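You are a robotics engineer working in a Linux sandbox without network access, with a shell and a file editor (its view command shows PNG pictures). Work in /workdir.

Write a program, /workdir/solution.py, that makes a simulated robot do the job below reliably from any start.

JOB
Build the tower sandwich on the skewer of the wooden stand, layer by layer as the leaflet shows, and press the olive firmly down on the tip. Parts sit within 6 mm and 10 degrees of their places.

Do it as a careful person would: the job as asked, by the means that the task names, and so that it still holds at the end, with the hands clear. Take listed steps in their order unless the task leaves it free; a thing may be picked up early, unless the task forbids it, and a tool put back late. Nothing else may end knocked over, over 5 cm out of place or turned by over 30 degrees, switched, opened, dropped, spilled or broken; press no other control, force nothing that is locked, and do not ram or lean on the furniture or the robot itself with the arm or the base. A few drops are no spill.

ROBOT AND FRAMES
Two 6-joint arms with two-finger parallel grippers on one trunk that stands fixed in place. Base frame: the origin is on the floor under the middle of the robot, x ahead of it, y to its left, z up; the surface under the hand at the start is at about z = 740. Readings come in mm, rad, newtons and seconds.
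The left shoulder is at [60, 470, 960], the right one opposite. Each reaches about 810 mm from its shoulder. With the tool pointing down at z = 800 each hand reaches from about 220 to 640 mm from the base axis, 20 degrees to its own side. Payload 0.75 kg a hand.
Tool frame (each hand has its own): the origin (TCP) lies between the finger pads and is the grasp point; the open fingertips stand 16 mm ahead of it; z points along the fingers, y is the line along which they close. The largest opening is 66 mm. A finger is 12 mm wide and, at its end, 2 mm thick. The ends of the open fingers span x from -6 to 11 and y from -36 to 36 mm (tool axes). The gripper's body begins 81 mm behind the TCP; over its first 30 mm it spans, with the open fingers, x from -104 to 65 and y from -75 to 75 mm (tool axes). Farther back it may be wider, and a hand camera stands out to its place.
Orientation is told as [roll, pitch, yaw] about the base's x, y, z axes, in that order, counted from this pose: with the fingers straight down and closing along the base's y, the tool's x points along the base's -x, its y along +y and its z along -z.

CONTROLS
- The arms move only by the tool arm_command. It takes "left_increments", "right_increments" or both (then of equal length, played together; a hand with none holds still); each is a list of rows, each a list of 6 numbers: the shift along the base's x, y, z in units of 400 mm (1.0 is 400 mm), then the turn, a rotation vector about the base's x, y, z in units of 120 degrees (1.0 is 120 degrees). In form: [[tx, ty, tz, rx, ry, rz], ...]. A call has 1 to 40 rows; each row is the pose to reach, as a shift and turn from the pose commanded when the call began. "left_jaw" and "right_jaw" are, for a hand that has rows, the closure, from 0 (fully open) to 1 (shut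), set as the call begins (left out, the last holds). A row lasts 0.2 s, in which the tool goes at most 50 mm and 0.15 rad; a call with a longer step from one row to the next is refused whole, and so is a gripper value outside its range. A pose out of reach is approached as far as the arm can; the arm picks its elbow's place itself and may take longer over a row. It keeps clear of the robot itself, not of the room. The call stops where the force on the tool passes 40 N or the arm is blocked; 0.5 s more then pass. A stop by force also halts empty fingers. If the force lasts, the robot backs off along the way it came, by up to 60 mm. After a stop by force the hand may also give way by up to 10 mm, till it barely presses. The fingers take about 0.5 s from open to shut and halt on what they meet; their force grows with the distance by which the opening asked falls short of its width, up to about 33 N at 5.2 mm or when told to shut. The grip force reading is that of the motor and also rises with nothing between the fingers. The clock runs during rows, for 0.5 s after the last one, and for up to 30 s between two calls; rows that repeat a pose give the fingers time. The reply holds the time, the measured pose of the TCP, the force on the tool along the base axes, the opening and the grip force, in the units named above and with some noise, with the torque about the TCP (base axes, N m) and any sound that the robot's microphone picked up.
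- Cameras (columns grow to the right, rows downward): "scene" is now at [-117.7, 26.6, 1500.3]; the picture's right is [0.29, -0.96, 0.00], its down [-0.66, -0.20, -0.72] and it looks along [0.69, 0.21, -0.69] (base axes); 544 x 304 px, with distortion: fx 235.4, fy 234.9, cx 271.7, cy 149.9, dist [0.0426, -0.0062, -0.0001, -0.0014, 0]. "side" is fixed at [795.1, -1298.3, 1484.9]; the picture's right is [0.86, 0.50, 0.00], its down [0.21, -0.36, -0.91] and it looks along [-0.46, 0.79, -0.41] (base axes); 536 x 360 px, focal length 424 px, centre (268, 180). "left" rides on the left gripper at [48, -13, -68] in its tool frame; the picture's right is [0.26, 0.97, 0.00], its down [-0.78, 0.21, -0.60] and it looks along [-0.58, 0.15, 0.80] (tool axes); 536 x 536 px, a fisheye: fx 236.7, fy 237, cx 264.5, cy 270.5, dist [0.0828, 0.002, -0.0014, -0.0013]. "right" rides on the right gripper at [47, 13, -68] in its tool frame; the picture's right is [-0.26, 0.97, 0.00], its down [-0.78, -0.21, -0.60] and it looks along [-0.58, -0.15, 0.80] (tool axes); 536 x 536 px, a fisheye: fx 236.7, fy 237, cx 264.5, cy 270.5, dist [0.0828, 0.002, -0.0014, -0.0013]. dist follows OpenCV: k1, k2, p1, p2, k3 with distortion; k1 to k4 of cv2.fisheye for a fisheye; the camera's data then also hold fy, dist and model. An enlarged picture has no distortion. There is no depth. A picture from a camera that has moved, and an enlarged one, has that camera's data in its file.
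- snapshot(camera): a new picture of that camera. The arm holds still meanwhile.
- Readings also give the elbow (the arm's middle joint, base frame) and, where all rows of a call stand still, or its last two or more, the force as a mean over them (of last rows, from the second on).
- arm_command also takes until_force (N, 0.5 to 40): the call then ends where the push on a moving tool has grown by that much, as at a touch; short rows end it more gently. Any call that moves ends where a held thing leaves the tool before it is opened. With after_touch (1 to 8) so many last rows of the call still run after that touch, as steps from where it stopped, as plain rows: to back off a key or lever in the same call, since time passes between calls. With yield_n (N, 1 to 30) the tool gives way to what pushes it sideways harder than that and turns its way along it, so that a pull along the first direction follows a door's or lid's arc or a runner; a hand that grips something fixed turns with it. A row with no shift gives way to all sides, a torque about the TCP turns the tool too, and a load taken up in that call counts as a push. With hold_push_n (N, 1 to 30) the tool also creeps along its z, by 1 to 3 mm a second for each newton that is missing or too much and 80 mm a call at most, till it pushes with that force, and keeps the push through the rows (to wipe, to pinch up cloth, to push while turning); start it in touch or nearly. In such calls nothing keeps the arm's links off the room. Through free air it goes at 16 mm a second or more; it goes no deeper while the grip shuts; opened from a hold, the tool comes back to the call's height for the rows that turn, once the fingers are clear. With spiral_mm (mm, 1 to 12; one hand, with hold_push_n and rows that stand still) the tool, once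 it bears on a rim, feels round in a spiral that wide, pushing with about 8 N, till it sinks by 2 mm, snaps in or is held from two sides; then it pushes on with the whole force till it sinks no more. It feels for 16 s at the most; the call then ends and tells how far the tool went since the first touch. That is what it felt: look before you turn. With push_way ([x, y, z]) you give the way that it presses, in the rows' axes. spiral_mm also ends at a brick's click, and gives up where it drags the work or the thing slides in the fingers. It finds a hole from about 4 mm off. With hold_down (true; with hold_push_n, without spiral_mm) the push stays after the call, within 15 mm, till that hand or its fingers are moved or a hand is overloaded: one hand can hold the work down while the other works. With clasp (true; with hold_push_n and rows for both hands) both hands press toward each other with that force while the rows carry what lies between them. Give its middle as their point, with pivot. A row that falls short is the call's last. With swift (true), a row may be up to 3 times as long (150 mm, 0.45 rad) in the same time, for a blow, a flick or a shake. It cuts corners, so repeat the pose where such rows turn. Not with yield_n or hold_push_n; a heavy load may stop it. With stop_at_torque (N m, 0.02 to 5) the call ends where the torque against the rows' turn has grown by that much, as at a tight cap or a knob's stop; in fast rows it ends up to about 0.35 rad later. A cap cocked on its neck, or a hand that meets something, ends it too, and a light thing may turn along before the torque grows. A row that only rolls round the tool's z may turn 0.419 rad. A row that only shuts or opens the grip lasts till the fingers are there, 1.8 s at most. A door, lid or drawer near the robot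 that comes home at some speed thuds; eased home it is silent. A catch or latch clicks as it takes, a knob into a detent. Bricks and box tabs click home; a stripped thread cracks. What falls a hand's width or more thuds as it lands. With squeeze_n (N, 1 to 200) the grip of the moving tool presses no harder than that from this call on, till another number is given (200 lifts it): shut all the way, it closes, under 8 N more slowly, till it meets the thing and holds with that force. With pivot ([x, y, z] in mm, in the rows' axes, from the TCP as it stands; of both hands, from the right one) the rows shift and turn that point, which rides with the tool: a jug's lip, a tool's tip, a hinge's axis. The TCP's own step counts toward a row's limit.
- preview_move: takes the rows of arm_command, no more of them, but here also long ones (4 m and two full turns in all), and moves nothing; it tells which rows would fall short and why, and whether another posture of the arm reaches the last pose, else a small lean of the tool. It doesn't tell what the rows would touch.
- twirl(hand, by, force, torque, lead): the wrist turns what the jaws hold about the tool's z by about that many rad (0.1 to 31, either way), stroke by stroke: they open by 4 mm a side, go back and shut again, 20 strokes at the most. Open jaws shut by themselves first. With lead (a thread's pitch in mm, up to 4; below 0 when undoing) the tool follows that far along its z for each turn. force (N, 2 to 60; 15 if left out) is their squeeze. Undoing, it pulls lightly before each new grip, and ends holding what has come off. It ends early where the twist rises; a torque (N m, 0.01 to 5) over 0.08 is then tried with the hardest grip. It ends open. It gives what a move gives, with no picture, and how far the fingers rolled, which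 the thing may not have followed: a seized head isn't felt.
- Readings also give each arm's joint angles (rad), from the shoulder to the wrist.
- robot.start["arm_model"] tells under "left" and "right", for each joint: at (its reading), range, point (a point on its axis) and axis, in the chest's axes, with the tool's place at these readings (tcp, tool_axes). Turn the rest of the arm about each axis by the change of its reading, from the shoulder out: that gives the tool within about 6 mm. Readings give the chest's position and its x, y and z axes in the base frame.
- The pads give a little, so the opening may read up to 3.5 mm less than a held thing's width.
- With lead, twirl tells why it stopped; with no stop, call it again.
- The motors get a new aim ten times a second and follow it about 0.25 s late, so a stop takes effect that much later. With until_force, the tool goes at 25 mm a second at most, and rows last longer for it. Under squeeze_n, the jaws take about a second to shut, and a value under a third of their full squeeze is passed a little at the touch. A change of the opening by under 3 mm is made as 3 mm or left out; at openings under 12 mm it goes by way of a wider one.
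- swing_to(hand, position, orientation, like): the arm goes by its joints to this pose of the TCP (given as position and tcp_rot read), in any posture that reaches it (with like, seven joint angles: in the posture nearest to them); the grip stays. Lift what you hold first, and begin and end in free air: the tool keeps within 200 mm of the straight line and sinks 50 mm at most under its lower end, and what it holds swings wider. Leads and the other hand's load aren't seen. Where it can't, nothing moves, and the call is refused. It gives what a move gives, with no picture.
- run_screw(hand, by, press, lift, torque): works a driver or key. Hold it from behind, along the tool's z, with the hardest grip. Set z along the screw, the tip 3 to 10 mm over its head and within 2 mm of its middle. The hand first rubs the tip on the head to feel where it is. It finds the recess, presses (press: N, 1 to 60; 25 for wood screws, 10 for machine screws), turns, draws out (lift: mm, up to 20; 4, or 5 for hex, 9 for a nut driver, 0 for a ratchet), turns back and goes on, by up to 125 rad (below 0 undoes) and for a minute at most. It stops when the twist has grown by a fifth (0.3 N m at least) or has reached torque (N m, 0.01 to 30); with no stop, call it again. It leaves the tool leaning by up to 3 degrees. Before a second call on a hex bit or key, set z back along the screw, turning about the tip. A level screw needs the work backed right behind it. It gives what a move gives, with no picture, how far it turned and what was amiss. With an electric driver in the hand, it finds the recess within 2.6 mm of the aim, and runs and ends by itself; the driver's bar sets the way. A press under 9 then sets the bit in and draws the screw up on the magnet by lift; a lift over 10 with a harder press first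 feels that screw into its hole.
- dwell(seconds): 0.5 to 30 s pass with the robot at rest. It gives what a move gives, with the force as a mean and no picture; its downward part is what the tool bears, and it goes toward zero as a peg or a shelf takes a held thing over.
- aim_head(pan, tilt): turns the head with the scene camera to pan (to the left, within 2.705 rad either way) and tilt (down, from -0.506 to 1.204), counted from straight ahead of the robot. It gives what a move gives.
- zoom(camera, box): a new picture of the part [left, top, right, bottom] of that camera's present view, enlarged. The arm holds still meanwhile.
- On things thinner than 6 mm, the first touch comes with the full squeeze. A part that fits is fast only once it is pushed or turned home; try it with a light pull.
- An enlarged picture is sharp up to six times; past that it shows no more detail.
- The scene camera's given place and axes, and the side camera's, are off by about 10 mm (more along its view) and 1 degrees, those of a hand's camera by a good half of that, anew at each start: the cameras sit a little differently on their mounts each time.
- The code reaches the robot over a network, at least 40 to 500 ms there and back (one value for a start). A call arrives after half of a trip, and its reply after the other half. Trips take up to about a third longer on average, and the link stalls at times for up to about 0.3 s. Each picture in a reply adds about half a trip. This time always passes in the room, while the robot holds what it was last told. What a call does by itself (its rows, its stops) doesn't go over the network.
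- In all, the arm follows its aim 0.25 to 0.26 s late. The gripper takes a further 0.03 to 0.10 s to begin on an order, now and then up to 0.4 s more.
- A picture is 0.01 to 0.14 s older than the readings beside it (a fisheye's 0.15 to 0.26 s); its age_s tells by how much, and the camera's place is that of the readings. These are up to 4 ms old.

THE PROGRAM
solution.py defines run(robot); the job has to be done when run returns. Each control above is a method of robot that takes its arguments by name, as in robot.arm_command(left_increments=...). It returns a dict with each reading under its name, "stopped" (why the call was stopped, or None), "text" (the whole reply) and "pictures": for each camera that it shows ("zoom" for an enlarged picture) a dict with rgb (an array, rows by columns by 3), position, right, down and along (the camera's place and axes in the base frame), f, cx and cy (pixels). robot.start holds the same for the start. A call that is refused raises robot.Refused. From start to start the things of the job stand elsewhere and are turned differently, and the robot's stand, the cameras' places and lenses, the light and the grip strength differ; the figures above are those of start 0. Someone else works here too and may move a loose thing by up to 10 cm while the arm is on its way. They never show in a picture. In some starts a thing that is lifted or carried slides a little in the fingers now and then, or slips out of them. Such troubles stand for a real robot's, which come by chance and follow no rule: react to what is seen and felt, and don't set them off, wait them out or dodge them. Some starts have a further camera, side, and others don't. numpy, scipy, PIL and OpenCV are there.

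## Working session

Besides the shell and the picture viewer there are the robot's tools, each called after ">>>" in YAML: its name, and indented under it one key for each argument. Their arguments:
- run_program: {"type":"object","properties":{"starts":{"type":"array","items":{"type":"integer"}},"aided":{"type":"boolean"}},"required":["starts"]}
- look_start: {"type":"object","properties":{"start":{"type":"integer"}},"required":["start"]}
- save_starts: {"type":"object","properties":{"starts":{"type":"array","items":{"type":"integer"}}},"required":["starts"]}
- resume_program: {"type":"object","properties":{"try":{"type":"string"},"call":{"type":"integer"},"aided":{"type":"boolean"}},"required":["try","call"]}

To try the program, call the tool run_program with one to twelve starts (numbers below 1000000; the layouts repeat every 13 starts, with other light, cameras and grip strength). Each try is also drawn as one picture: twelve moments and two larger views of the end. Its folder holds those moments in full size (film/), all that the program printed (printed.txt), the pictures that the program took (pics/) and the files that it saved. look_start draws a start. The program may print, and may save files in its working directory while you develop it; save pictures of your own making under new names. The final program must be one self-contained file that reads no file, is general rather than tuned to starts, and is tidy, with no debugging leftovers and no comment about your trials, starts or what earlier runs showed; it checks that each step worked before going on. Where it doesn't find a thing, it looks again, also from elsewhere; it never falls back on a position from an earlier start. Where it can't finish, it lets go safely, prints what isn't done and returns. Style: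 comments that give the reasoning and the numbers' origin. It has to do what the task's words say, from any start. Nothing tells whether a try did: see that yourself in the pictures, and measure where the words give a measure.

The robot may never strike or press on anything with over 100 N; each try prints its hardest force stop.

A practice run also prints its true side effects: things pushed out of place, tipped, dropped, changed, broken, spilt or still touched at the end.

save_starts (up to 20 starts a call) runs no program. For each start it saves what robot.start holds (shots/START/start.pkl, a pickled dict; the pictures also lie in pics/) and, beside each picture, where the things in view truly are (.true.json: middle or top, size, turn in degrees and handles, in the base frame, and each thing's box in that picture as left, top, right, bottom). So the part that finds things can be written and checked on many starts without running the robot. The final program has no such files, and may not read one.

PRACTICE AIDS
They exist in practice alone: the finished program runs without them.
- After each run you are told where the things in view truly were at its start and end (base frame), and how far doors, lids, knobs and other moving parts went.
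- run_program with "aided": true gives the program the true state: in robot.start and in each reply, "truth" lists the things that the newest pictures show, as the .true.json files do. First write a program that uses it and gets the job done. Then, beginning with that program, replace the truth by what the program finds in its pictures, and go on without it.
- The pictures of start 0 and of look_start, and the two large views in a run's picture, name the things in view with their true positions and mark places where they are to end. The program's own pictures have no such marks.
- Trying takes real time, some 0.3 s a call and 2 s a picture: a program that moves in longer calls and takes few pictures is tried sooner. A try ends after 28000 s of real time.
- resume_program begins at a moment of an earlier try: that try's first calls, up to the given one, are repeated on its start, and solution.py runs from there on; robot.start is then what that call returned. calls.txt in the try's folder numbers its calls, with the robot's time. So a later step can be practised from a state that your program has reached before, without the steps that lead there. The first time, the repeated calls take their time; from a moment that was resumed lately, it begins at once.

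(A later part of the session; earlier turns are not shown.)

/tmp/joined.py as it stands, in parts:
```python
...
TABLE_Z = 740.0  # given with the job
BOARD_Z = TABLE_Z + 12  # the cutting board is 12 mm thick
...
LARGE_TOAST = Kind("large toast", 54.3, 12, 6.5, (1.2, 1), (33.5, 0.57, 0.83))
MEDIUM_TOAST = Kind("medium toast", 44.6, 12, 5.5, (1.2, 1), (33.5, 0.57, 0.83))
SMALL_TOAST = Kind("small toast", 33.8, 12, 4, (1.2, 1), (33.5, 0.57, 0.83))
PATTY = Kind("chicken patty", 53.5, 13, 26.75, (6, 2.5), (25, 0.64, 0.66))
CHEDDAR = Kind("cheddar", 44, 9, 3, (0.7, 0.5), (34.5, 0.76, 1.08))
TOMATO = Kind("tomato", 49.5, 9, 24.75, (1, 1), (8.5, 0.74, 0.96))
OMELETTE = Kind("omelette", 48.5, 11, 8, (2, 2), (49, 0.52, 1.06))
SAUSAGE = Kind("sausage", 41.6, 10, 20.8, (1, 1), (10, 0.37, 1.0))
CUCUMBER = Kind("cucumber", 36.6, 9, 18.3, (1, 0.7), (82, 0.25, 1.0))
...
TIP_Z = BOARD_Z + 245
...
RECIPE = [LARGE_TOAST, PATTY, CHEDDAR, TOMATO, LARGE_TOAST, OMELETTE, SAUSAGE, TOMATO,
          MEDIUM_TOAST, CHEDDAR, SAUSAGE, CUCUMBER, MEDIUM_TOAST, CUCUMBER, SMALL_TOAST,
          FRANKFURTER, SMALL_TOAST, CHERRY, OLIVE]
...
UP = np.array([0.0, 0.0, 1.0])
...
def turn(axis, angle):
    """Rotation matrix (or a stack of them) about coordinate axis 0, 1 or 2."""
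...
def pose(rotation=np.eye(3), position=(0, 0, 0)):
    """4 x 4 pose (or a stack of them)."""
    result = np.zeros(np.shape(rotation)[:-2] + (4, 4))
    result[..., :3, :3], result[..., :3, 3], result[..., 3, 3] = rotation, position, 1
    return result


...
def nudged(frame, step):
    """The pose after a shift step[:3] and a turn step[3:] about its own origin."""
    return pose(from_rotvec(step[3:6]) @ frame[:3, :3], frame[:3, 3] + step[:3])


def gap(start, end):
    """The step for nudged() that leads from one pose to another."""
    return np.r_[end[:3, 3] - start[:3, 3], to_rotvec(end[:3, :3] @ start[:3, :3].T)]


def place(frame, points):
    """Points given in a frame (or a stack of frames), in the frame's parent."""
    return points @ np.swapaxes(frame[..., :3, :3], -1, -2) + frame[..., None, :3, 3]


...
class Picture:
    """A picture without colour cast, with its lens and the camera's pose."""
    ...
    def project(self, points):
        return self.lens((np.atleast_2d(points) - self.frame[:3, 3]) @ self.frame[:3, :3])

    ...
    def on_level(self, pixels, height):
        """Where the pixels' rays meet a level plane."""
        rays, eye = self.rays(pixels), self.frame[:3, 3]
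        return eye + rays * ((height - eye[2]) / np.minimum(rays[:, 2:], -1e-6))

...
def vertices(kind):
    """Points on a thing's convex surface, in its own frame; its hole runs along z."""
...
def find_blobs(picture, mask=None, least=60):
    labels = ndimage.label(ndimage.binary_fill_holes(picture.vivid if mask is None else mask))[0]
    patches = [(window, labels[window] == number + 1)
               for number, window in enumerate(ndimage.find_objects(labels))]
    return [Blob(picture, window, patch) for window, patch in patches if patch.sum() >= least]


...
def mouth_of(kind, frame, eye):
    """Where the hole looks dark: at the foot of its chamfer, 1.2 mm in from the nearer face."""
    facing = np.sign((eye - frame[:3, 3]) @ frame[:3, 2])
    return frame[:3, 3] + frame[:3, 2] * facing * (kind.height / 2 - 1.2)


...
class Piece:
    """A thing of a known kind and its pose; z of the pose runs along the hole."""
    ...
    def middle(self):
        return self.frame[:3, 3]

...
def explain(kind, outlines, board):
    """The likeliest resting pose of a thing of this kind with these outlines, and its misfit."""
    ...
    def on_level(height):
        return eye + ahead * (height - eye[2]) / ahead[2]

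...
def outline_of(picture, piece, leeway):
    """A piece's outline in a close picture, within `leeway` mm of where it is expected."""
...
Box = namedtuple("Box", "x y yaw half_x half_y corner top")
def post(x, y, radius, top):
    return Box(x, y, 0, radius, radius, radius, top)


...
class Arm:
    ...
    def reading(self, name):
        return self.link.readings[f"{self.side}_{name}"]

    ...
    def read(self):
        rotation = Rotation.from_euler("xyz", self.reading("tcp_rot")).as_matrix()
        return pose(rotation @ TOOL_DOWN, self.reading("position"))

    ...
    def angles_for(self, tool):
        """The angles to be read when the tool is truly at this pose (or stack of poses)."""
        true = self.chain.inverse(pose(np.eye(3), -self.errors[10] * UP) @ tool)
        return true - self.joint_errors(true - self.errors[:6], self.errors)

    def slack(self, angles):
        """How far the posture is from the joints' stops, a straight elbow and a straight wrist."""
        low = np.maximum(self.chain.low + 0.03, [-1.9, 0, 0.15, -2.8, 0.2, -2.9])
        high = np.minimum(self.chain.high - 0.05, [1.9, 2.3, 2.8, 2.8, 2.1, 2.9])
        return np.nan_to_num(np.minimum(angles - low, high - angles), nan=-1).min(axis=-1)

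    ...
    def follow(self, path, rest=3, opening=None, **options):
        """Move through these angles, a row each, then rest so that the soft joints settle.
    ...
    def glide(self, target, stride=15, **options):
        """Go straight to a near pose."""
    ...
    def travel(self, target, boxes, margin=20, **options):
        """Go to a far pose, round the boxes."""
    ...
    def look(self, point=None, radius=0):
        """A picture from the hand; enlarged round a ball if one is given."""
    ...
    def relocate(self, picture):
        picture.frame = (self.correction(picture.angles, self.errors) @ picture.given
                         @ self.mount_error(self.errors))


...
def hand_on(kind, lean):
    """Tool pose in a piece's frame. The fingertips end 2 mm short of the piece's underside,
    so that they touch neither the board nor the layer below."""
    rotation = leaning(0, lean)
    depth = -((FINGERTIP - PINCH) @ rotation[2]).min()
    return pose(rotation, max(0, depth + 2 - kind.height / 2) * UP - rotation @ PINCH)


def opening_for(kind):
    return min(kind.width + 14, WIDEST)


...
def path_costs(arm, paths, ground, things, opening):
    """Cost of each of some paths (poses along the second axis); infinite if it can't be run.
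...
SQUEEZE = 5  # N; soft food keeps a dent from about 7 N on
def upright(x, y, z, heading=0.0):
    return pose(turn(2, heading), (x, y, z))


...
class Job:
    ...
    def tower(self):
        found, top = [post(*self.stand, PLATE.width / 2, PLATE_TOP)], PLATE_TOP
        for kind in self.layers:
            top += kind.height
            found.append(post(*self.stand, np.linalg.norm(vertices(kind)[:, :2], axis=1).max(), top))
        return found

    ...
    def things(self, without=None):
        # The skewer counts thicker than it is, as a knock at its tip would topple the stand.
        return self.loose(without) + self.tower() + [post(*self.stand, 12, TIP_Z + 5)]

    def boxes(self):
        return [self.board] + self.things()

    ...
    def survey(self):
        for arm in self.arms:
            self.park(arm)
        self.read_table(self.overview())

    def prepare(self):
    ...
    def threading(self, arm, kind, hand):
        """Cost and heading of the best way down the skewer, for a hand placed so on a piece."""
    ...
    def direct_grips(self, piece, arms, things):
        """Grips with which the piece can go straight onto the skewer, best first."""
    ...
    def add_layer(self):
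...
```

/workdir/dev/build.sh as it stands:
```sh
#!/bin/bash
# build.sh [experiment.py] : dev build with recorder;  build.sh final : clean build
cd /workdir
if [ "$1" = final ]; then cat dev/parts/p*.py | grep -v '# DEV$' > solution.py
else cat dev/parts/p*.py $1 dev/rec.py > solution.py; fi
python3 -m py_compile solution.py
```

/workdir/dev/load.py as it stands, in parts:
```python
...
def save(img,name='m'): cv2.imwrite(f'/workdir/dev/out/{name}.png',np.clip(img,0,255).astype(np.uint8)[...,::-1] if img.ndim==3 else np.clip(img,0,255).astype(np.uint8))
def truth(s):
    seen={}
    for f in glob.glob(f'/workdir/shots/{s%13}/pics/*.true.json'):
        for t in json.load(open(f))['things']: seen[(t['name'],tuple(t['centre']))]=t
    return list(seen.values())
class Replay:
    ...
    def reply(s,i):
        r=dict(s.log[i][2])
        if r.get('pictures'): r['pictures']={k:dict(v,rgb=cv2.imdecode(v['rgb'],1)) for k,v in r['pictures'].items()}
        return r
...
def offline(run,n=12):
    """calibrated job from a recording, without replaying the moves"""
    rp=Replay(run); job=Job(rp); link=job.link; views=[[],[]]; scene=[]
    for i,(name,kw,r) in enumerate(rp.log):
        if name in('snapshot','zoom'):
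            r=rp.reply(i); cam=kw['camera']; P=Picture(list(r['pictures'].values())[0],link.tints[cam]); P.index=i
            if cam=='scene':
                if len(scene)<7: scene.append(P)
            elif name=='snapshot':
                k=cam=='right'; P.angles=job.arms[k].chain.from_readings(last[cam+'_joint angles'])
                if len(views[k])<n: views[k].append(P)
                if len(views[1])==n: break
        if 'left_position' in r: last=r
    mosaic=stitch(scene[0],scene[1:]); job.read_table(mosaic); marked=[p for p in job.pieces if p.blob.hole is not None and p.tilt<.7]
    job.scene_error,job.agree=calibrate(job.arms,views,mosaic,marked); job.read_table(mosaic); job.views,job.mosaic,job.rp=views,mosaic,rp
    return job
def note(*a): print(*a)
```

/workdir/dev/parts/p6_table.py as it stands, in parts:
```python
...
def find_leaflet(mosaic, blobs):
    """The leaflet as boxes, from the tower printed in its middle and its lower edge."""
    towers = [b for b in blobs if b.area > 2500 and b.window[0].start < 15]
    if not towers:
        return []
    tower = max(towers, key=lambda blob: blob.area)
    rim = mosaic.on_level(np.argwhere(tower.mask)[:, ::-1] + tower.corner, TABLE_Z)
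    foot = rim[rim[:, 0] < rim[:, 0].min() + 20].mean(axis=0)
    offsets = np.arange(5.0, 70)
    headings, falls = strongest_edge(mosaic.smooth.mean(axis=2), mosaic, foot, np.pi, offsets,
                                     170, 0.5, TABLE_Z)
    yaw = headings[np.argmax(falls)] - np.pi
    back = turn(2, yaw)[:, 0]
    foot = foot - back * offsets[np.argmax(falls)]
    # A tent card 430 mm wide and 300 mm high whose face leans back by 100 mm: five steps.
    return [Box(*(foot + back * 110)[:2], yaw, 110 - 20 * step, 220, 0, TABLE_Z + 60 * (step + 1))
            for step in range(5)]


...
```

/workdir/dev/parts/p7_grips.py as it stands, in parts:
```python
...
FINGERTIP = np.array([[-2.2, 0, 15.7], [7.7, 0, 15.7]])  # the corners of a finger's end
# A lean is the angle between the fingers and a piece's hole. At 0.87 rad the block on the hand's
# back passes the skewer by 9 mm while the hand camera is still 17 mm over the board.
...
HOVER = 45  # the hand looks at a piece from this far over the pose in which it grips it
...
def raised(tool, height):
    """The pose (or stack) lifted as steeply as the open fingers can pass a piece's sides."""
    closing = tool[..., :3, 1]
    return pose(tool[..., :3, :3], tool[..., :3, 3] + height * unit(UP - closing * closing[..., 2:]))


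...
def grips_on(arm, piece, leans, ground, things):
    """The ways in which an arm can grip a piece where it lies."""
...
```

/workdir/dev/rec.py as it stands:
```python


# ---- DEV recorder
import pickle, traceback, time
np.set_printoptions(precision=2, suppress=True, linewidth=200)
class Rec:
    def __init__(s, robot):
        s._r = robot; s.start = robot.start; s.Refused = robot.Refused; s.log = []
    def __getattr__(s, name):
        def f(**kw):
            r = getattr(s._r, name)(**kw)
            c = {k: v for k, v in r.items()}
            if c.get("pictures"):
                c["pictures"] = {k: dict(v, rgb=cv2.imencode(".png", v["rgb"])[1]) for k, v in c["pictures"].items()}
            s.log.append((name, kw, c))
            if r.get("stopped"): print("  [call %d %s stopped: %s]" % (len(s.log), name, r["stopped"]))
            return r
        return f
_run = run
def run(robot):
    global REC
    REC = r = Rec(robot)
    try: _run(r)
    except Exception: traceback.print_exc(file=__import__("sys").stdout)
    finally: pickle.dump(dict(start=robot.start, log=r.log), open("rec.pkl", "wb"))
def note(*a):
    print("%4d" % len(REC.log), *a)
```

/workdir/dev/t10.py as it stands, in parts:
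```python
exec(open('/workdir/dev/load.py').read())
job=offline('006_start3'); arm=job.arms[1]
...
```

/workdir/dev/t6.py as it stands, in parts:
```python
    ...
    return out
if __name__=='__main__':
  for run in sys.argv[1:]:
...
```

View /workdir/dev/out/m.png

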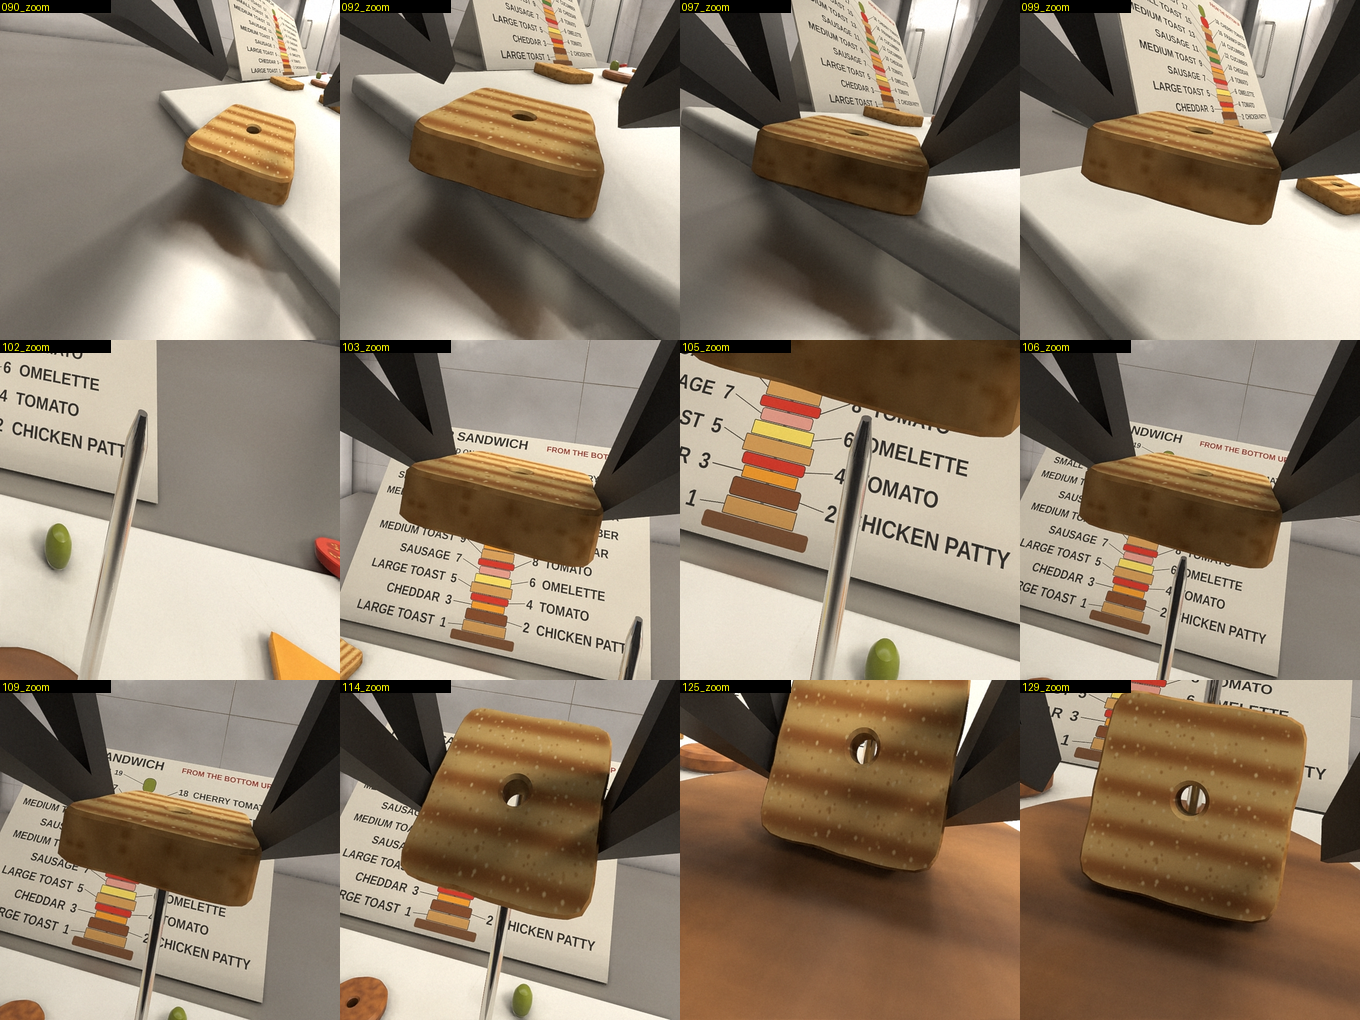

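```bash
cd /workdir && cat > dev/t11.py <<'EOF'
exec(open('/workdir/dev/load.py').read())
job=offline('008_start3'); rp=job.rp; arm=job.arms[0]
pickle.dump((job.arms[0].errors,job.arms[1].errors,job.scene_error),open('/tmp/cal8.pkl','wb'))
def at(i):
    "picture of call i (1-based) with tool"
    j=i-1
    while 'left_position' not in rp.log[j][2] or rp.log[j][0]=='zoom': j-=1
    job.link.readings=rp.reply(j)
    P=Picture(rp.reply(i-1)['pictures']['zoom'],job.link.tints['left']); P.angles=arm.angles; arm.relocate(P)
    return P,arm.tool
def draw(P,kind,frames,o=None,blob=None):
    im=P.rgb.copy()
    for f,c in zip(frames,[(0,255,0),(0,0,255),(255,0,255)]):
        px=P.project(place(f,vertices(kind))); cv2.polylines(im,[cv2.convexHull((px*16).astype(np.int32))],True,c,1,cv2.LINE_8,4)
        h=P.project(mouth_of(kind,f,P.frame[:3,3]))[0]; cv2.circle(im,tuple(int(v) for v in h),2,c,-1)
    if o is not None:
        for q in o.points:
            d=o.axes@np.r_[q,o.range]; u=P.project(o.eye+d)[0]; cv2.circle(im,tuple(int(round(v)) for v in u),1,(255,255,255),-1)
        if o.hole is not None:
            u=P.project(o.eye+o.axes@np.r_[o.hole,o.range])[0]; cv2.circle(im,tuple(int(round(v)) for v in u),5,(0,255,255),1)
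    return im
if __name__=='__main__':
  ims=[]
  for kind,calls,xyz in((LARGE_TOAST,(72,74,78,80,83,89),(503,516,758)),(PATTY,(116,118,122,124,127,133),(535,220,758))):
    piece=min(job.pieces,key=lambda p:np.linalg.norm(p.middle-xyz))
    P,tool=at(calls[0]); o=outline_of(P,piece,12); f,m=explain(kind,[o],job.board); ims.append(draw(P,kind,[f],o)); print(f[:3,3],m)
    P,tool=at(calls[1]); o=outline_of(P,piece,12); ims.append(draw(P,kind,[f],o))
    P,tool=at(calls[2]); h=np.linalg.inv(tool)@f; print('in tool',h[:3,3]); h[1,3]=0
    for c in calls[2:]:
        P,tool=at(c); o=outline_of(P,Piece(kind,tool@h),12); ims.append(draw(P,kind,[tool@h],o))
  ims=[cv2.resize(i,(450,450),interpolation=cv2.INTER_AREA)[60:380] for i in ims]
  save(np.vstack([np.hstack(ims[i:i+3]) for i in range(0,12,3)]))
EOF
python3 dev/t11.py
```

```text
table [444.41  75.3 ] 87.0 19 []
table [448.52  93.11] 87.5 19 []
[504.16 516.57 758.14] 0.2197406030929617
in tool [ 5.29 -2.46 11.92]
[536.78 220.28 758.55] 0.7838260578353652
in tool [ 4.62 -0.09 11.38]
```

View /workdir/dev/out/m.png

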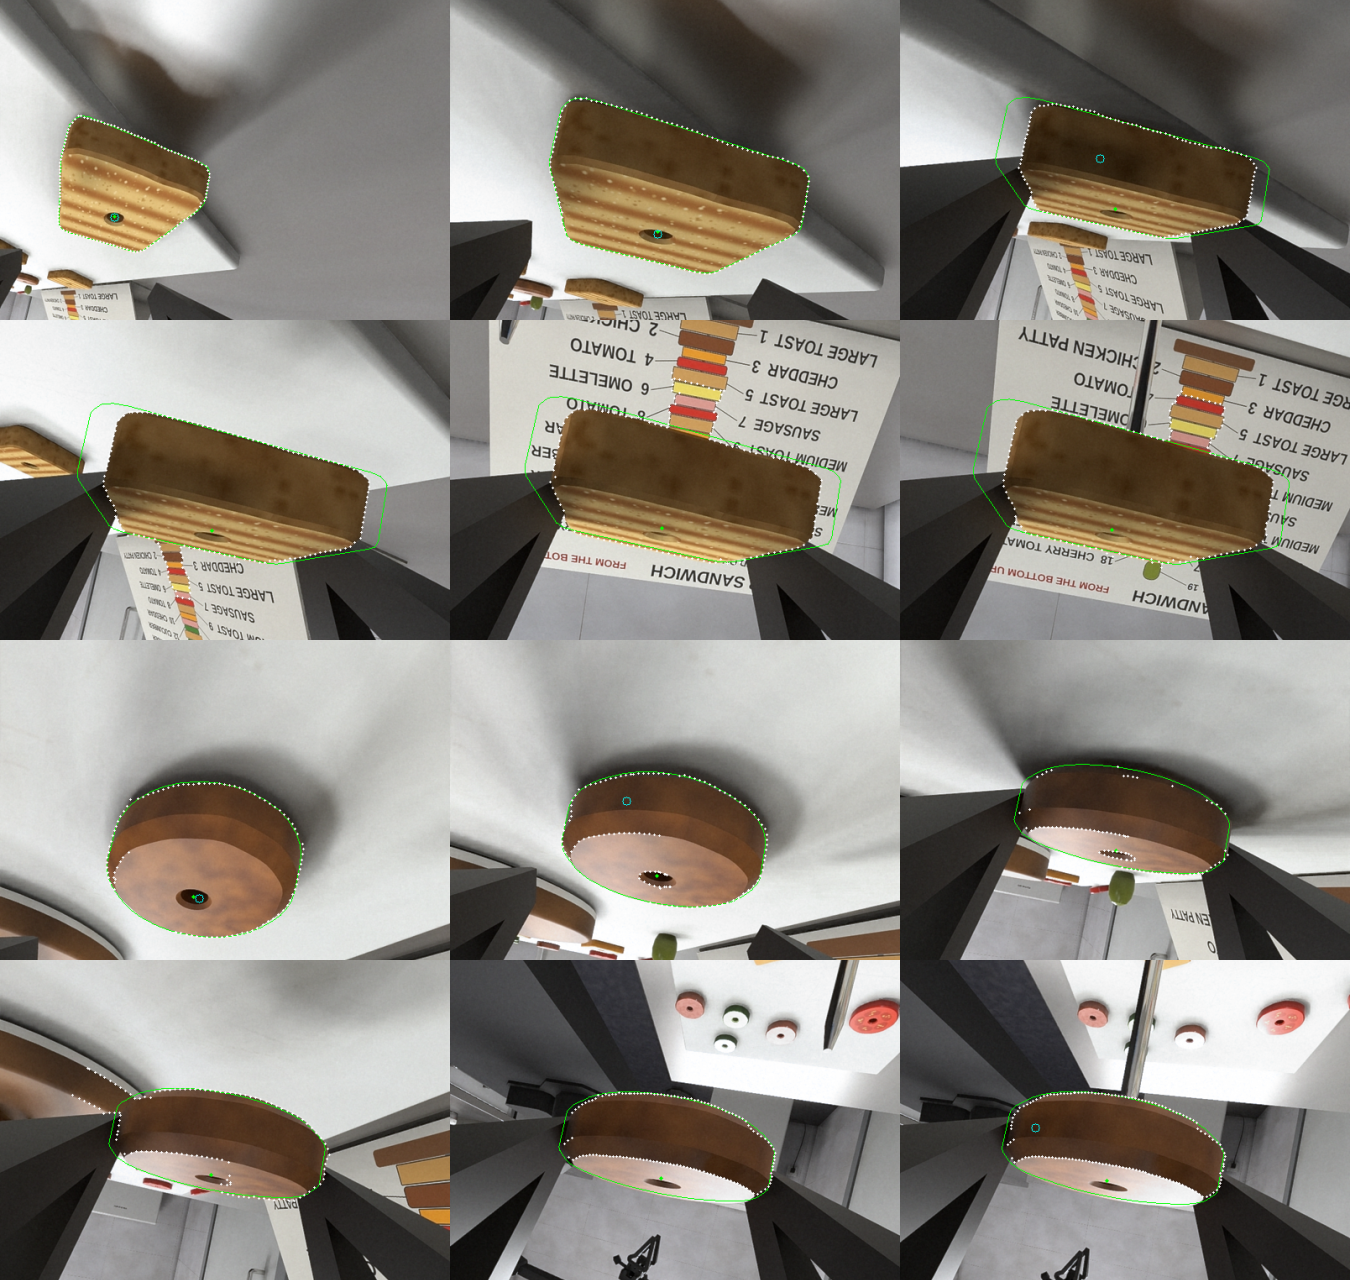

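```bash
cd /workdir && cat dev/truth.py; cat dev/t9.py; python3 - <<'EOF'
import pickle,json,glob
s=pickle.load(open('/workdir/shots/0/start.pkl','rb'))
print(s['arm_model']['left']['range'])
t=json.load(open(glob.glob('/workdir/shots/0/pics/*scene.true.json')[0]))
print(t.keys()); print(t['things'][:3])
EOF
ls shots
```

```text
import json,glob,sys
for s in range(13):
    seen={}
    for f in glob.glob(f'shots/{s}/pics/*.true.json'):
        for t in json.load(open(f))['things']:
            seen[(t['name'],tuple(t['centre']))]=t
    print('start',s,len(seen))
    for k in sorted(seen):
        t=seen[k]; print('   ',t['name'],t['centre'],t['size'],t['yaw'],t['tilt'],t['foot_top_z'],{a:b for a,b in t.items() if a not in('name','centre','size','yaw','tilt','foot_top_z','box')})
exec(open('/workdir/dev/load.py').read())
job=offline('006_start3'); t=time.time(); job.read_table(job.mosaic); job.board=find_board(job.mosaic,job.stand); print(time.time()-t)
for kind in RECIPE:
    t=time.time()
    piece=[p for p in job.pieces if p.kind is kind][0]; g=job.direct_grips(piece,job.arms,job.things(piece))
    print(piece,'%.2f'%piece.tilt,len(g),[(x.arm.side,x.lean,round(x.cost,1),round(np.degrees(heading_of(x.frame)))) for x in g[:2]],'%.1fs'%(time.time()-t))
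    job.pieces.remove(piece); job.layers.append(kind)
[[-3.05433, 3.05433], [-1.81514, 1.22173], [0.0, 0.0], [0.03491, 3.10669], [-3.05433, 3.05433], [-1.8326, 2.19911], [-3.05433, 3.05433]]
dict_keys(['time_s', 'things'])
[{'name': 'wooden skewer stand', 'centre': [515.0, 106.0, 874.0], 'size': [150.0, 150.0, 245.0], 'yaw': 87.0, 'tilt': 0, 'foot_top_z': [752.0, 997.0], 'box': [276, 137, 315, 186]}, {'name': 'large toast square', 'centre': [628.0, 313.0, 758.0], 'size': [55.0, 55.0, 12.0], 'yaw': -92.0, 'tilt': 0, 'foot_top_z': [752.0, 764.0], 'box': [249, 136, 262, 148]}, {'name': 'chicken patty', 'centre': [645.0, 197.0, 758.0], 'size': [54.0, 54.0, 13.0], 'yaw': 87.0, 'tilt': 0, 'foot_top_z': [752.0, 765.0], 'box': [276, 140, 287, 148]}]
0
1
10
11
12
2
3
4
5
6
7
8
9
```

```bash
cd /workdir && cat >> dev/load.py <<'EOF'
NAMES={'large toast square':LARGE_TOAST,'medium toast square':MEDIUM_TOAST,'small toast square':SMALL_TOAST,'chicken patty':PATTY,'cheddar square':CHEDDAR,'tomato round':TOMATO,'omelette square':OMELETTE,'sausage round':SAUSAGE,'cucumber round':CUCUMBER}
def from_truth(s):
    class R: start=pickle.load(open(f'/workdir/shots/{s}/start.pkl','rb')); Refused=Exception
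    job=Job(R)
    for t in truth(s):
        if 'stand' in t['name']: job.stand=np.array(t['centre'][:2]); job.grain=np.radians(t['yaw'])
        elif t['name'] in NAMES: job.pieces.append(Piece(NAMES[t['name']],upright(*t['centre'],np.radians(t['yaw']))))
    job.board=Box(457,90,0,159,438,0,TABLE_Z+3)
    return job
EOF
cat > dev/t12.py <<'EOF'
exec(open('/workdir/dev/load.py').read())
for s in (0,1,2,4,5,6,8,9,10,11,12):
    job=from_truth(s); out=[]
    allp=list(job.pieces); job.pieces=[]
    for arm in job.arms:
      for lean in (-0.65,-0.7,-0.75,0.87):
        kind=LARGE_TOAST; hand=hand_on(kind,lean)
        headings = np.radians(np.arange(-180, 180, 3.0))
        levels = np.linspace(TIP_Z + 30, job.stack_top, 10) + kind.height / 2
        frames = pose(turn(2, headings[:, None] + 0 * levels), np.c_[[job.stand] * 10, levels])
        paths=frames@hand
        sl=arm.slack(arm.angles_for(paths)).min(axis=1)
        costs = path_costs(arm, paths, [job.board._replace(top=BOARD_Z)] + job.tower(), [post(*job.stand, 2.5, TIP_Z)], opening_for(kind))
        ok=np.degrees(headings[costs<np.inf]).round().astype(int)
        runs=np.split(ok,np.flatnonzero(np.diff(ok)>3)+1)
        out.append('%s%.2f:%s(%d)'%(arm.side[0],lean,[(int(r[0]),int(r[-1])) for r in runs if len(r)],(sl>0).sum()))
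    print(s,job.stand,*out)
EOF
python3 dev/t12.py
```

```text
0 [515. 106.] l-0.65:[(-180, -150), (72, 132), (150, 177)](42) l-0.70:[(-180, -147), (72, 129), (156, 177)](40) l-0.75:[(-180, -147), (69, 126), (156, 177)](40) l0.87:[(-114, -51), (-27, 36)](44) r-0.65:[](0) r-0.70:[](0) r-0.75:[](0) r0.87:[](0)
1 [384. 118.] l-0.65:[(-180, -117), (21, 117), (147, 177)](66) l-0.70:[(-180, -117), (24, 117), (147, 177)](65) l-0.75:[(-180, -120), (24, 120), (147, 177)](65) l0.87:[(-153, -60), (-36, 60)](65) r-0.65:[(-138, -132), (-108, -99)](7) r-0.70:[(-147, -129), (-108, -90)](14) r-0.75:[(-153, -129), (-108, -84)](18) r0.87:[(21, 48), (72, 102)](21)
2 [450.  90.] l-0.65:[(-180, -138), (51, 120), (150, 177)](49) l-0.70:[(-180, -138), (51, 120), (150, 177)](49) l-0.75:[(-180, -138), (48, 123), (150, 177)](51) l0.87:[(-132, -57), (-33, 42)](52) r-0.65:[](0) r-0.70:[(-144, -138), (-114, -105)](7) r-0.75:[(-153, -135), (-114, -99)](13) r0.87:[(18, 45), (66, 90)](19)
4 [438.  41.] l-0.65:[(-180, -156), (57, 120), (144, 177)](43) l-0.70:[(-180, -153), (57, 117), (144, 177)](43) l-0.75:[(-180, -153), (54, 117), (147, 177)](43) l0.87:[(-126, -60), (-36, 30)](46) r-0.65:[(-171, -138), (-117, -81)](25) r-0.70:[(-174, -135), (-117, -78)](28) r-0.75:[(-177, -138), (-117, -75)](29) r0.87:[(-3, 42), (66, 108)](31)
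5 [434. 127.] l-0.65:[(-180, -120), (36, 123), (153, 177)](60) l-0.70:[(-180, -120), (36, 123), (153, 177)](60) l-0.75:[(-180, -120), (36, 123), (150, 177)](61) l0.87:[(-144, -54), (-30, 57)](61) r-0.65:[](0) r-0.70:[](0) r-0.75:[](0) r0.87:[(33, 51), (63, 81)](14)
6 [450.  -2.] l-0.65:[(-180, -174), (75, 120), (141, 177)](32) l-0.70:[(-180, -171), (72, 120), (138, 177)](35) l-0.75:[(-180, -171), (69, 117), (141, 177)](34) l0.87:[(-114, -63), (-39, 12)](36) r-0.65:[(-180, -141), (-120, -72), (174, 177)](33) r-0.70:[(-180, -141), (-120, -69), (171, 177)](35) r-0.75:[(-180, -144), (-117, -69), (168, 177)](34) r0.87:[(-15, 39), (63, 114)](37)
8 [442.  95.] l-0.65:[(-180, -135), (45, 120), (150, 177)](52) l-0.70:[(-180, -135), (45, 120), (150, 177)](52) l-0.75:[(-180, -135), (45, 123), (150, 177)](53) l0.87:[(-135, -57), (-33, 48)](55) r-0.65:[](0) r-0.70:[(-144, -135), (-111, -105)](7) r-0.75:[(-150, -135), (-114, -96)](13) r0.87:[(21, 45), (66, 93)](19)
9 [500. 140.] l-0.65:[(-180, -135), (60, 129), (156, 177)](48) l-0.70:[(-180, -132), (60, 129), (159, 177)](48) l-0.75:[(-180, -132), (57, 129), (156, 177)](50) l0.87:[(-123, -48), (-24, 48)](51) r-0.65:[](0) r-0.70:[](0) r-0.75:[](0) r0.87:[](0)
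10 [450. 190.] l-0.65:[(-180, -105), (33, 129), (159, 177)](66) l-0.70:[(-180, -105), (36, 129), (159, 177)](65) l-0.75:[(-180, -108), (36, 132), (159, 177)](65) l0.87:[(-141, -48), (-24, 69)](64) r-0.65:[](0) r-0.70:[](0) r-0.75:[](0) r0.87:[](0)
11 [404.  54.] l-0.65:[(-180, -141), (42, 114), (144, 177)](51) l-0.70:[(-180, -141), (42, 114), (144, 177)](51) l-0.75:[(-180, -141), (42, 117), (144, 177)](52) l0.87:[(-141, -63), (-39, 39)](54) r-0.65:[(-171, -135), (-114, -75)](27) r-0.70:[(-174, -132), (-114, -72)](30) r-0.75:[(-177, -135), (-111, -69)](30) r0.87:[(-3, 45), (69, 114)](33)
12 [470.  19.] l-0.65:[(-180, -171), (75, 123), (141, 177)](34) l-0.70:[(-180, -168), (72, 123), (141, 177)](36) l-0.75:[(-180, -165), (69, 120), (144, 177)](36) l0.87:[(-114, -60), (-36, 18)](38) r-0.65:[(-174, -141), (-120, -87)](24) r-0.70:[(-177, -141), (-120, -84)](26) r-0.75:[(-180, -141), (-120, -81)](28) r0.87:[(-6, 36), (63, 105)](30)
```

```bash
cd /workdir && cat > dev/t13.py <<'EOF'
exec(open('/workdir/dev/load.py').read())
SETS={'neg':(-0.7,-0.75,-0.65,-0.6,-0.5,-0.3,0.0),'pos':(0.87,0.94,1.0,0.78,0.65,1.2)}
BEST_LEAN=0
import builtins
for s in (0,1,2,4,5,6,8,9,10,11,12):
    job=from_truth(s); job.board=job.board._replace(top=TABLE_Z+3); row=[]
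    for kind in RECIPE[:15]:
        ps=[p for p in job.pieces if p.kind is kind]
        if not ps: job.layers.append(kind); continue
        res={}
        for name,leans in SETS.items():
            THREADING_LEANS=leans
            c=[(g.cost-4*abs(g.lean),g,i) for i,p in enumerate(ps) for g in job.direct_grips(p,job.arms,job.things(p))]
            res[name]=min(c,key=lambda e:e[0]) if c else None
        b=res['neg'] or res['pos']; p=ps[b[2]] if b else ps[0]
        row.append(('%s%.2f/%.0f'%(res['neg'][1].arm.side[0],-res['neg'][1].lean,res['neg'][0]) if res['neg'] else ('[POS' if res['pos'] else '[NONE')+'%d,%d]'%tuple(p.middle[:2])))
        job.pieces.remove(p); job.layers.append(kind)
    print(s,*row,flush=True)
EOF
time python3 dev/t13.py
```

```text
0 l0.75/0 l0.75/0 l0.75/0 [POS644,-289] l0.75/1 l0.75/0 [POS457,-296] [POS683,-191] l0.75/0 [POS629,-116] [POS514,-190] l0.75/1 l0.70/0 [POS392,-231] l0.50/0
1 l0.75/0 l0.75/0 l0.75/1 r0.75/0 l0.75/1 l0.75/0 r0.75/0 r0.75/0 l0.75/0 l0.75/1 r0.75/0 r0.75/0 l0.70/0 r0.75/0 l0.30/0
2 l0.75/0 l0.75/0 l0.65/3 r0.75/0 l0.75/0 l0.75/0 r0.75/0 r0.75/0 l0.75/0 r0.75/30 r0.75/0 r0.75/0 l0.70/0 r0.75/0 l0.30/0
4 l0.75/1 l0.75/0 r0.75/0 r0.75/0 l0.70/3 l0.75/0 r0.75/0 r0.75/0 l0.75/0 r0.75/0 r0.75/0 r0.75/0 l0.70/0 r0.60/0 l0.50/0
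5 l0.75/0 l0.75/0 l0.75/0 [POS497,-120] l0.70/2 l0.75/0 [POS457,-254] [POS601,-111] l0.75/0 [POS698,-204] [POS389,-258] l0.75/0 l0.70/0 [POS318,-230] l0.50/0
6 l0.75/0 l0.75/0 r0.70/1 r0.75/0 l0.75/1 l0.75/0 r0.75/0 r0.75/0 l0.75/0 r0.75/3 r0.75/0 r0.75/0 l0.70/0 r0.50/0 l0.50/0
8 l0.75/0 l0.75/0 r0.75/1 r0.75/0 l0.75/1 l0.75/0 r0.75/0 r0.75/0 l0.75/0 l0.70/7 r0.75/0 r0.75/0 l0.70/0 r0.75/0 l0.50/0
9 l0.75/0 l0.75/0 [NONE469,-292] [NONE626,-144] l0.75/2 l0.75/0 [POS515,-110] [NONE598,-269] l0.75/0 [POS623,130] [NONE682,-266] l0.75/1 l0.70/0 [NONE509,-194] l0.30/0
10 l0.75/0 l0.75/0 l0.75/7 [NONE630,-88] l0.75/0 l0.75/0 l0.75/0 [NONE537,-111] l0.75/0 [NONE440,-224] [NONE635,-171] l0.75/1 l0.70/0 l0.75/2 l0.30/0
11 l0.75/0 l0.75/0 r0.75/0 r0.75/0 l0.75/0 l0.75/0 r0.75/0 r0.75/0 l0.75/0 r0.70/1 r0.75/0 r0.75/0 l0.70/0 r0.60/0 l0.30/0
12 l0.75/1 l0.75/0 r0.75/0 r0.75/0 l0.75/4 l0.75/1 r0.75/0 r0.75/0 l0.75/0 l0.65/9 r0.75/0 r0.75/0 l0.70/0 r0.60/0 l0.50/0
real	1m42.671s
user	1m38.038s
sys	0m4.771s
```

```bash
cd /workdir
python3 - <<'EOF'
import re
p='/workdir/dev/parts/p7_grips.py'; s=open(p).read()
a=s.index('# A lean is'); b=s.index('HOVER =')
s=s[:a]+'''# A lean is the angle between the fingers and a piece's hole; below zero, the hand camera is on the
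# upper side. At -0.7 rad it looks down the hole and passes the skewer by 10 mm, while the block on
# the hand's back is still 19 mm over the board.
BEST_LEAN = -0.7
THREADING_LEANS = (BEST_LEAN, -0.75, -0.66, -0.55, -0.4, -0.2)
CARRYING_LEANS = (-0.55, -0.7, -0.3, 0, 0.3, 0.6, 0.87, 1.0)
'''+s[b:]
open(p,'w').write(s)
EOF
cat > dev/e7.py <<'EOF'

def take(self, piece, grip):
    arm, kind = grip.arm, piece.kind
    hand = hand_on(kind, grip.lean)
    things = self.things(without=piece)
    arm.travel(raised(grip.frame @ hand, HOVER), self.boxes(), opening=opening_for(kind))
    seen, outlines = piece, []
    for height in (14, 4):
        picture = arm.look(seen.middle, kind.width * 0.7 + 12)
        o = outline_of(picture, seen, 12); o.weights[-2:] = 0
        outlines.append(o)
        frame, misfit = explain(kind, outlines, self.board)
        note("  locate", frame[:3, 3], frame[:3, 3] - seen.middle, frame[:3, 2], "%.2f" % misfit)
        seen = Piece(kind, frame)
        grips = grips_on(arm, seen, [grip.lean], [self.board], things)
        grip = min(grips, key=lambda other: other.cost + 20 * np.linalg.norm(gap(arm.tool, other.frame @ hand)[3:]))
        arm.glide(raised(grip.frame @ hand, height))
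    arm.glide(grip.frame @ hand)
    note("  at grip", gap(grip.frame @ hand, arm.tool) * [1, 1, 1, 57.3, 57.3, 57.3])
    arm.follow([], rest=7, opening=0, squeeze_n=SQUEEZE)
    frame = np.linalg.inv(arm.tool) @ grip.frame
    frame[1, 3] = 0
    self.pieces.remove(piece)
    held = Piece(kind, frame)
    SHOT(arm, held, "closed")
    arm.load = np.array([[*held.middle, 0.6 * kind.width]])
    arm.glide(raised(arm.tool, HOVER))
    SHOT(arm, held, "lifted")
    return held
SHOTS=[]
def SHOT(arm, held, what, point=None, radius=None):
    if point is None: point, radius = (arm.tool @ held.frame)[:3, 3], held.kind.width * 0.7 + 8
    P=arm.look(point, radius)
    SHOTS.append(dict(call=len(REC.log), side=arm.side, kind=held.kind.name, held=held.frame, tool=arm.tool, cam=P.frame, what=what, width=arm.reading("width"), point=point))
    pickle.dump(SHOTS, open("shots.pkl","wb"))
def thread(self, arm, held):
    kind = held.kind
    arm.load = np.zeros((0, 4))
    cost, heading = self.threading(arm, kind, np.linalg.inv(held.frame))
    arm.load = np.array([[*held.middle, 0.6 * kind.width]])
    def tool_at(skewer, underside):
        return upright(*skewer, underside + kind.height / 2, heading) @ np.linalg.inv(held.frame)
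    skewer = self.stand + [0.6, 0.1]
    note("  heading %.0f cost %.1f width %.1f force %.1f" % (np.degrees(heading), cost, arm.reading("width"), arm.reading("gripper_force")))
    for n, side in enumerate((1, -1)):
        aside = turn(2, heading)[:2, :2] @ [60, 45 * side]
        target = tool_at(skewer + aside, TIP_Z + 22)
        if arm.slack(arm.angles_for(target)) < 0: note("  can't sight", side); continue
        arm.travel(target, self.boxes())
        SHOT(arm, held, "sight", np.r_[skewer, TIP_Z - 15], 25)
    arm.travel(tool_at(skewer, TIP_Z + 22), self.boxes())
    for level in (8, 3, -3, -12, -25):
        arm.glide(tool_at(skewer, TIP_Z + level), stride=6)
        if level in (8, 3, -12): 
            SHOT(arm, held, "level %d" % level)
            note("  level", level, gap(tool_at(skewer, TIP_Z + level), arm.tool)[:3])
        if TIP_Z + level - 13 < self.stack_top: break
    start, end = TIP_Z + level, self.stack_top + 6
    for level in list(np.linspace(start, end, int(abs(start - end) / 40) + 2)[1:]) + [self.stack_top + 0.5]:
        arm.glide(tool_at(skewer, level), stride=8, rest=1)
    note("  down", gap(tool_at(skewer, level), arm.tool)[:3], arm.reading("force"))
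    SHOT(arm, held, "down")
    arm.follow([], rest=4, opening=opening_for(kind))
    arm.load = np.zeros((0, 4))
    self.layers.append(kind)
    SHOT(arm, held, "released")
    arm.glide(arm.tool @ pose(np.eye(3), -50 * UP))
    SHOT(arm, held, "after", np.r_[skewer, self.stack_top], 50)
Job.take, Job.thread = take, thread
def run(robot):
    job=Job(robot); job.prepare()
    job.leaflet = [Box(670+110, 190, 0, 110 - 20 * step, 260, 0, TABLE_Z + 60 * (step + 1)) for step in range(5)]
    keep=job.leaflet
    global find_leaflet
    find_leaflet=lambda *a: keep
    for i in range(18): job.add_layer()
    job.survey()
EOF
cat > dev/t14.py <<'EOF'
exec(open('/workdir/dev/load.py').read())
job=offline('008_start3'); m=job.mosaic; save(m.rgb[:420,200:1100])
for b in find_blobs(m,least=200):
    if b.window[0].start<200: print(b.area,b.window)
EOF
python3 dev/t14.py
```

```text
table [444.41  75.3 ] 87.0 19 []
table [448.52  93.11] 87.5 19 []
1366 (slice(0, 28, None), slice(531, 587, None))
11545 (slice(31, 241, None), slice(539, 634, None))
215 (slice(181, 202, None), slice(81, 96, None))
```

View /workdir/dev/out/m.png

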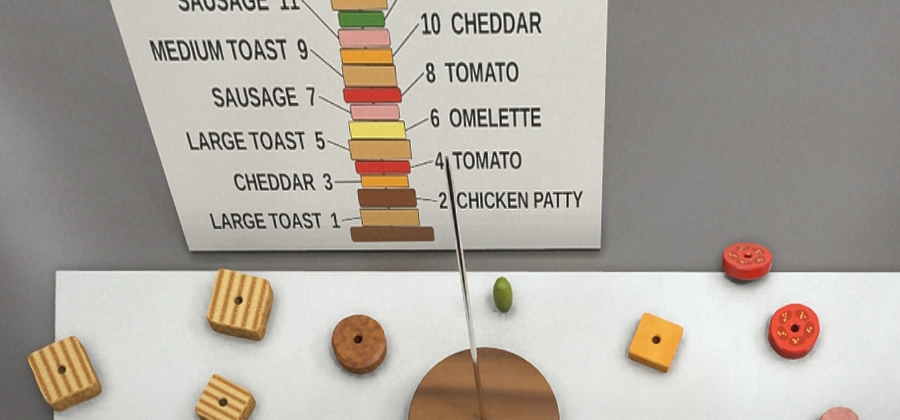

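```bash
cd /workdir && python3 - <<'EOF'
p='/workdir/dev/parts/p6_table.py'; s=open(p).read()
s=s.replace("towers = [b for b in blobs if b.area > 2500 and b.window[0].start < 15]","towers = [b for b in blobs if b.area > 2500 and b.depth.max() < 45\n              and (b.window[0].start < 15 or len(b.mask) > 110)]")
open(p,'w').write(s)
p='/workdir/dev/e7.py'; s=open(p).read()
a=s.index("    job.leaflet = [Box"); b=s.index("    for i in range(18)")
open(p,'w').write(s[:a]+s[b:])
EOF
cat > dev/t14.py <<'EOF'
exec(open('/workdir/dev/load.py').read())
job=offline('008_start3'); print(job.leaflet)
rp=job.rp; i=[k for k,l in enumerate(rp.log) if l[0]=='snapshot' and l[1]['camera']=='scene'][0]
P=Picture(rp.reply(i)['pictures']['scene'],job.link.tints['scene']); P.frame=nudged(P.given,job.scene_error)
im=cv2.resize(P.rgb[30:150,160:300],None,fx=5,fy=5,interpolation=cv2.INTER_CUBIC); save(im)
g=P.rgb.mean(axis=2); lab=ndimage.label(ndimage.binary_fill_holes(g>175))[0]; m=lab==lab[60,190]
pts=np.argwhere(m[:125])[:,::-1]
tl=pts[np.argmin(pts@[1,1])]; tr=pts[np.argmin(pts@[-1,1])]; print(tl,tr)
for h in (950,1000,1020,1040,1060): a=P.on_level(np.array([tl,tr],float),h); print(h,a.ravel(),np.linalg.norm(a[0]-a[1]))
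EOF
python3 dev/t14.py; dev/build.sh dev/e7.py
```

```text
table [444.41  75.3 ] 87.0 19 []
table [448.52  93.11] 87.5 19 []
[Box(x=np.float64(760.7381240139503), y=np.float64(195.36771217809888), yaw=np.float64(0.015000000000000568), half_x=110, half_y=220, corner=0, top=800.0), Box(x=np.float64(760.7381240139503), y=np.float64(195.36771217809888), yaw=np.float64(0.015000000000000568), half_x=90, half_y=220, corner=0, top=860.0), Box(x=np.float64(760.7381240139503), y=np.float64(195.36771217809888), yaw=np.float64(0.015000000000000568), half_x=70, half_y=220, corner=0, top=920.0), Box(x=np.float64(760.7381240139503), y=np.float64(195.36771217809888), yaw=np.float64(0.015000000000000568), half_x=50, half_y=220, corner=0, top=980.0), Box(x=np.float64(760.7381240139503), y=np.float64(195.36771217809888), yaw=np.float64(0.015000000000000568), half_x=30, half_y=220, corner=0, top=1040.0)]
[174  45] [372   0]
950 [ 899.51  446.55  950.   1386.13 -519.11  950.  ] 1081.3427143095594
1000 [ 804.96  405.86 1000.   1246.65 -470.63 1000.  ] 981.489857177165
1020 [ 767.14  389.58 1020.   1190.86 -451.24 1020.  ] 941.5487143242073
1040 [ 729.33  373.31 1040.   1135.07 -431.85 1040.  ] 901.6075714712496
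1060 [ 691.51  357.03 1060.   1079.27 -412.46 1060.  ] 861.6664286182919
```

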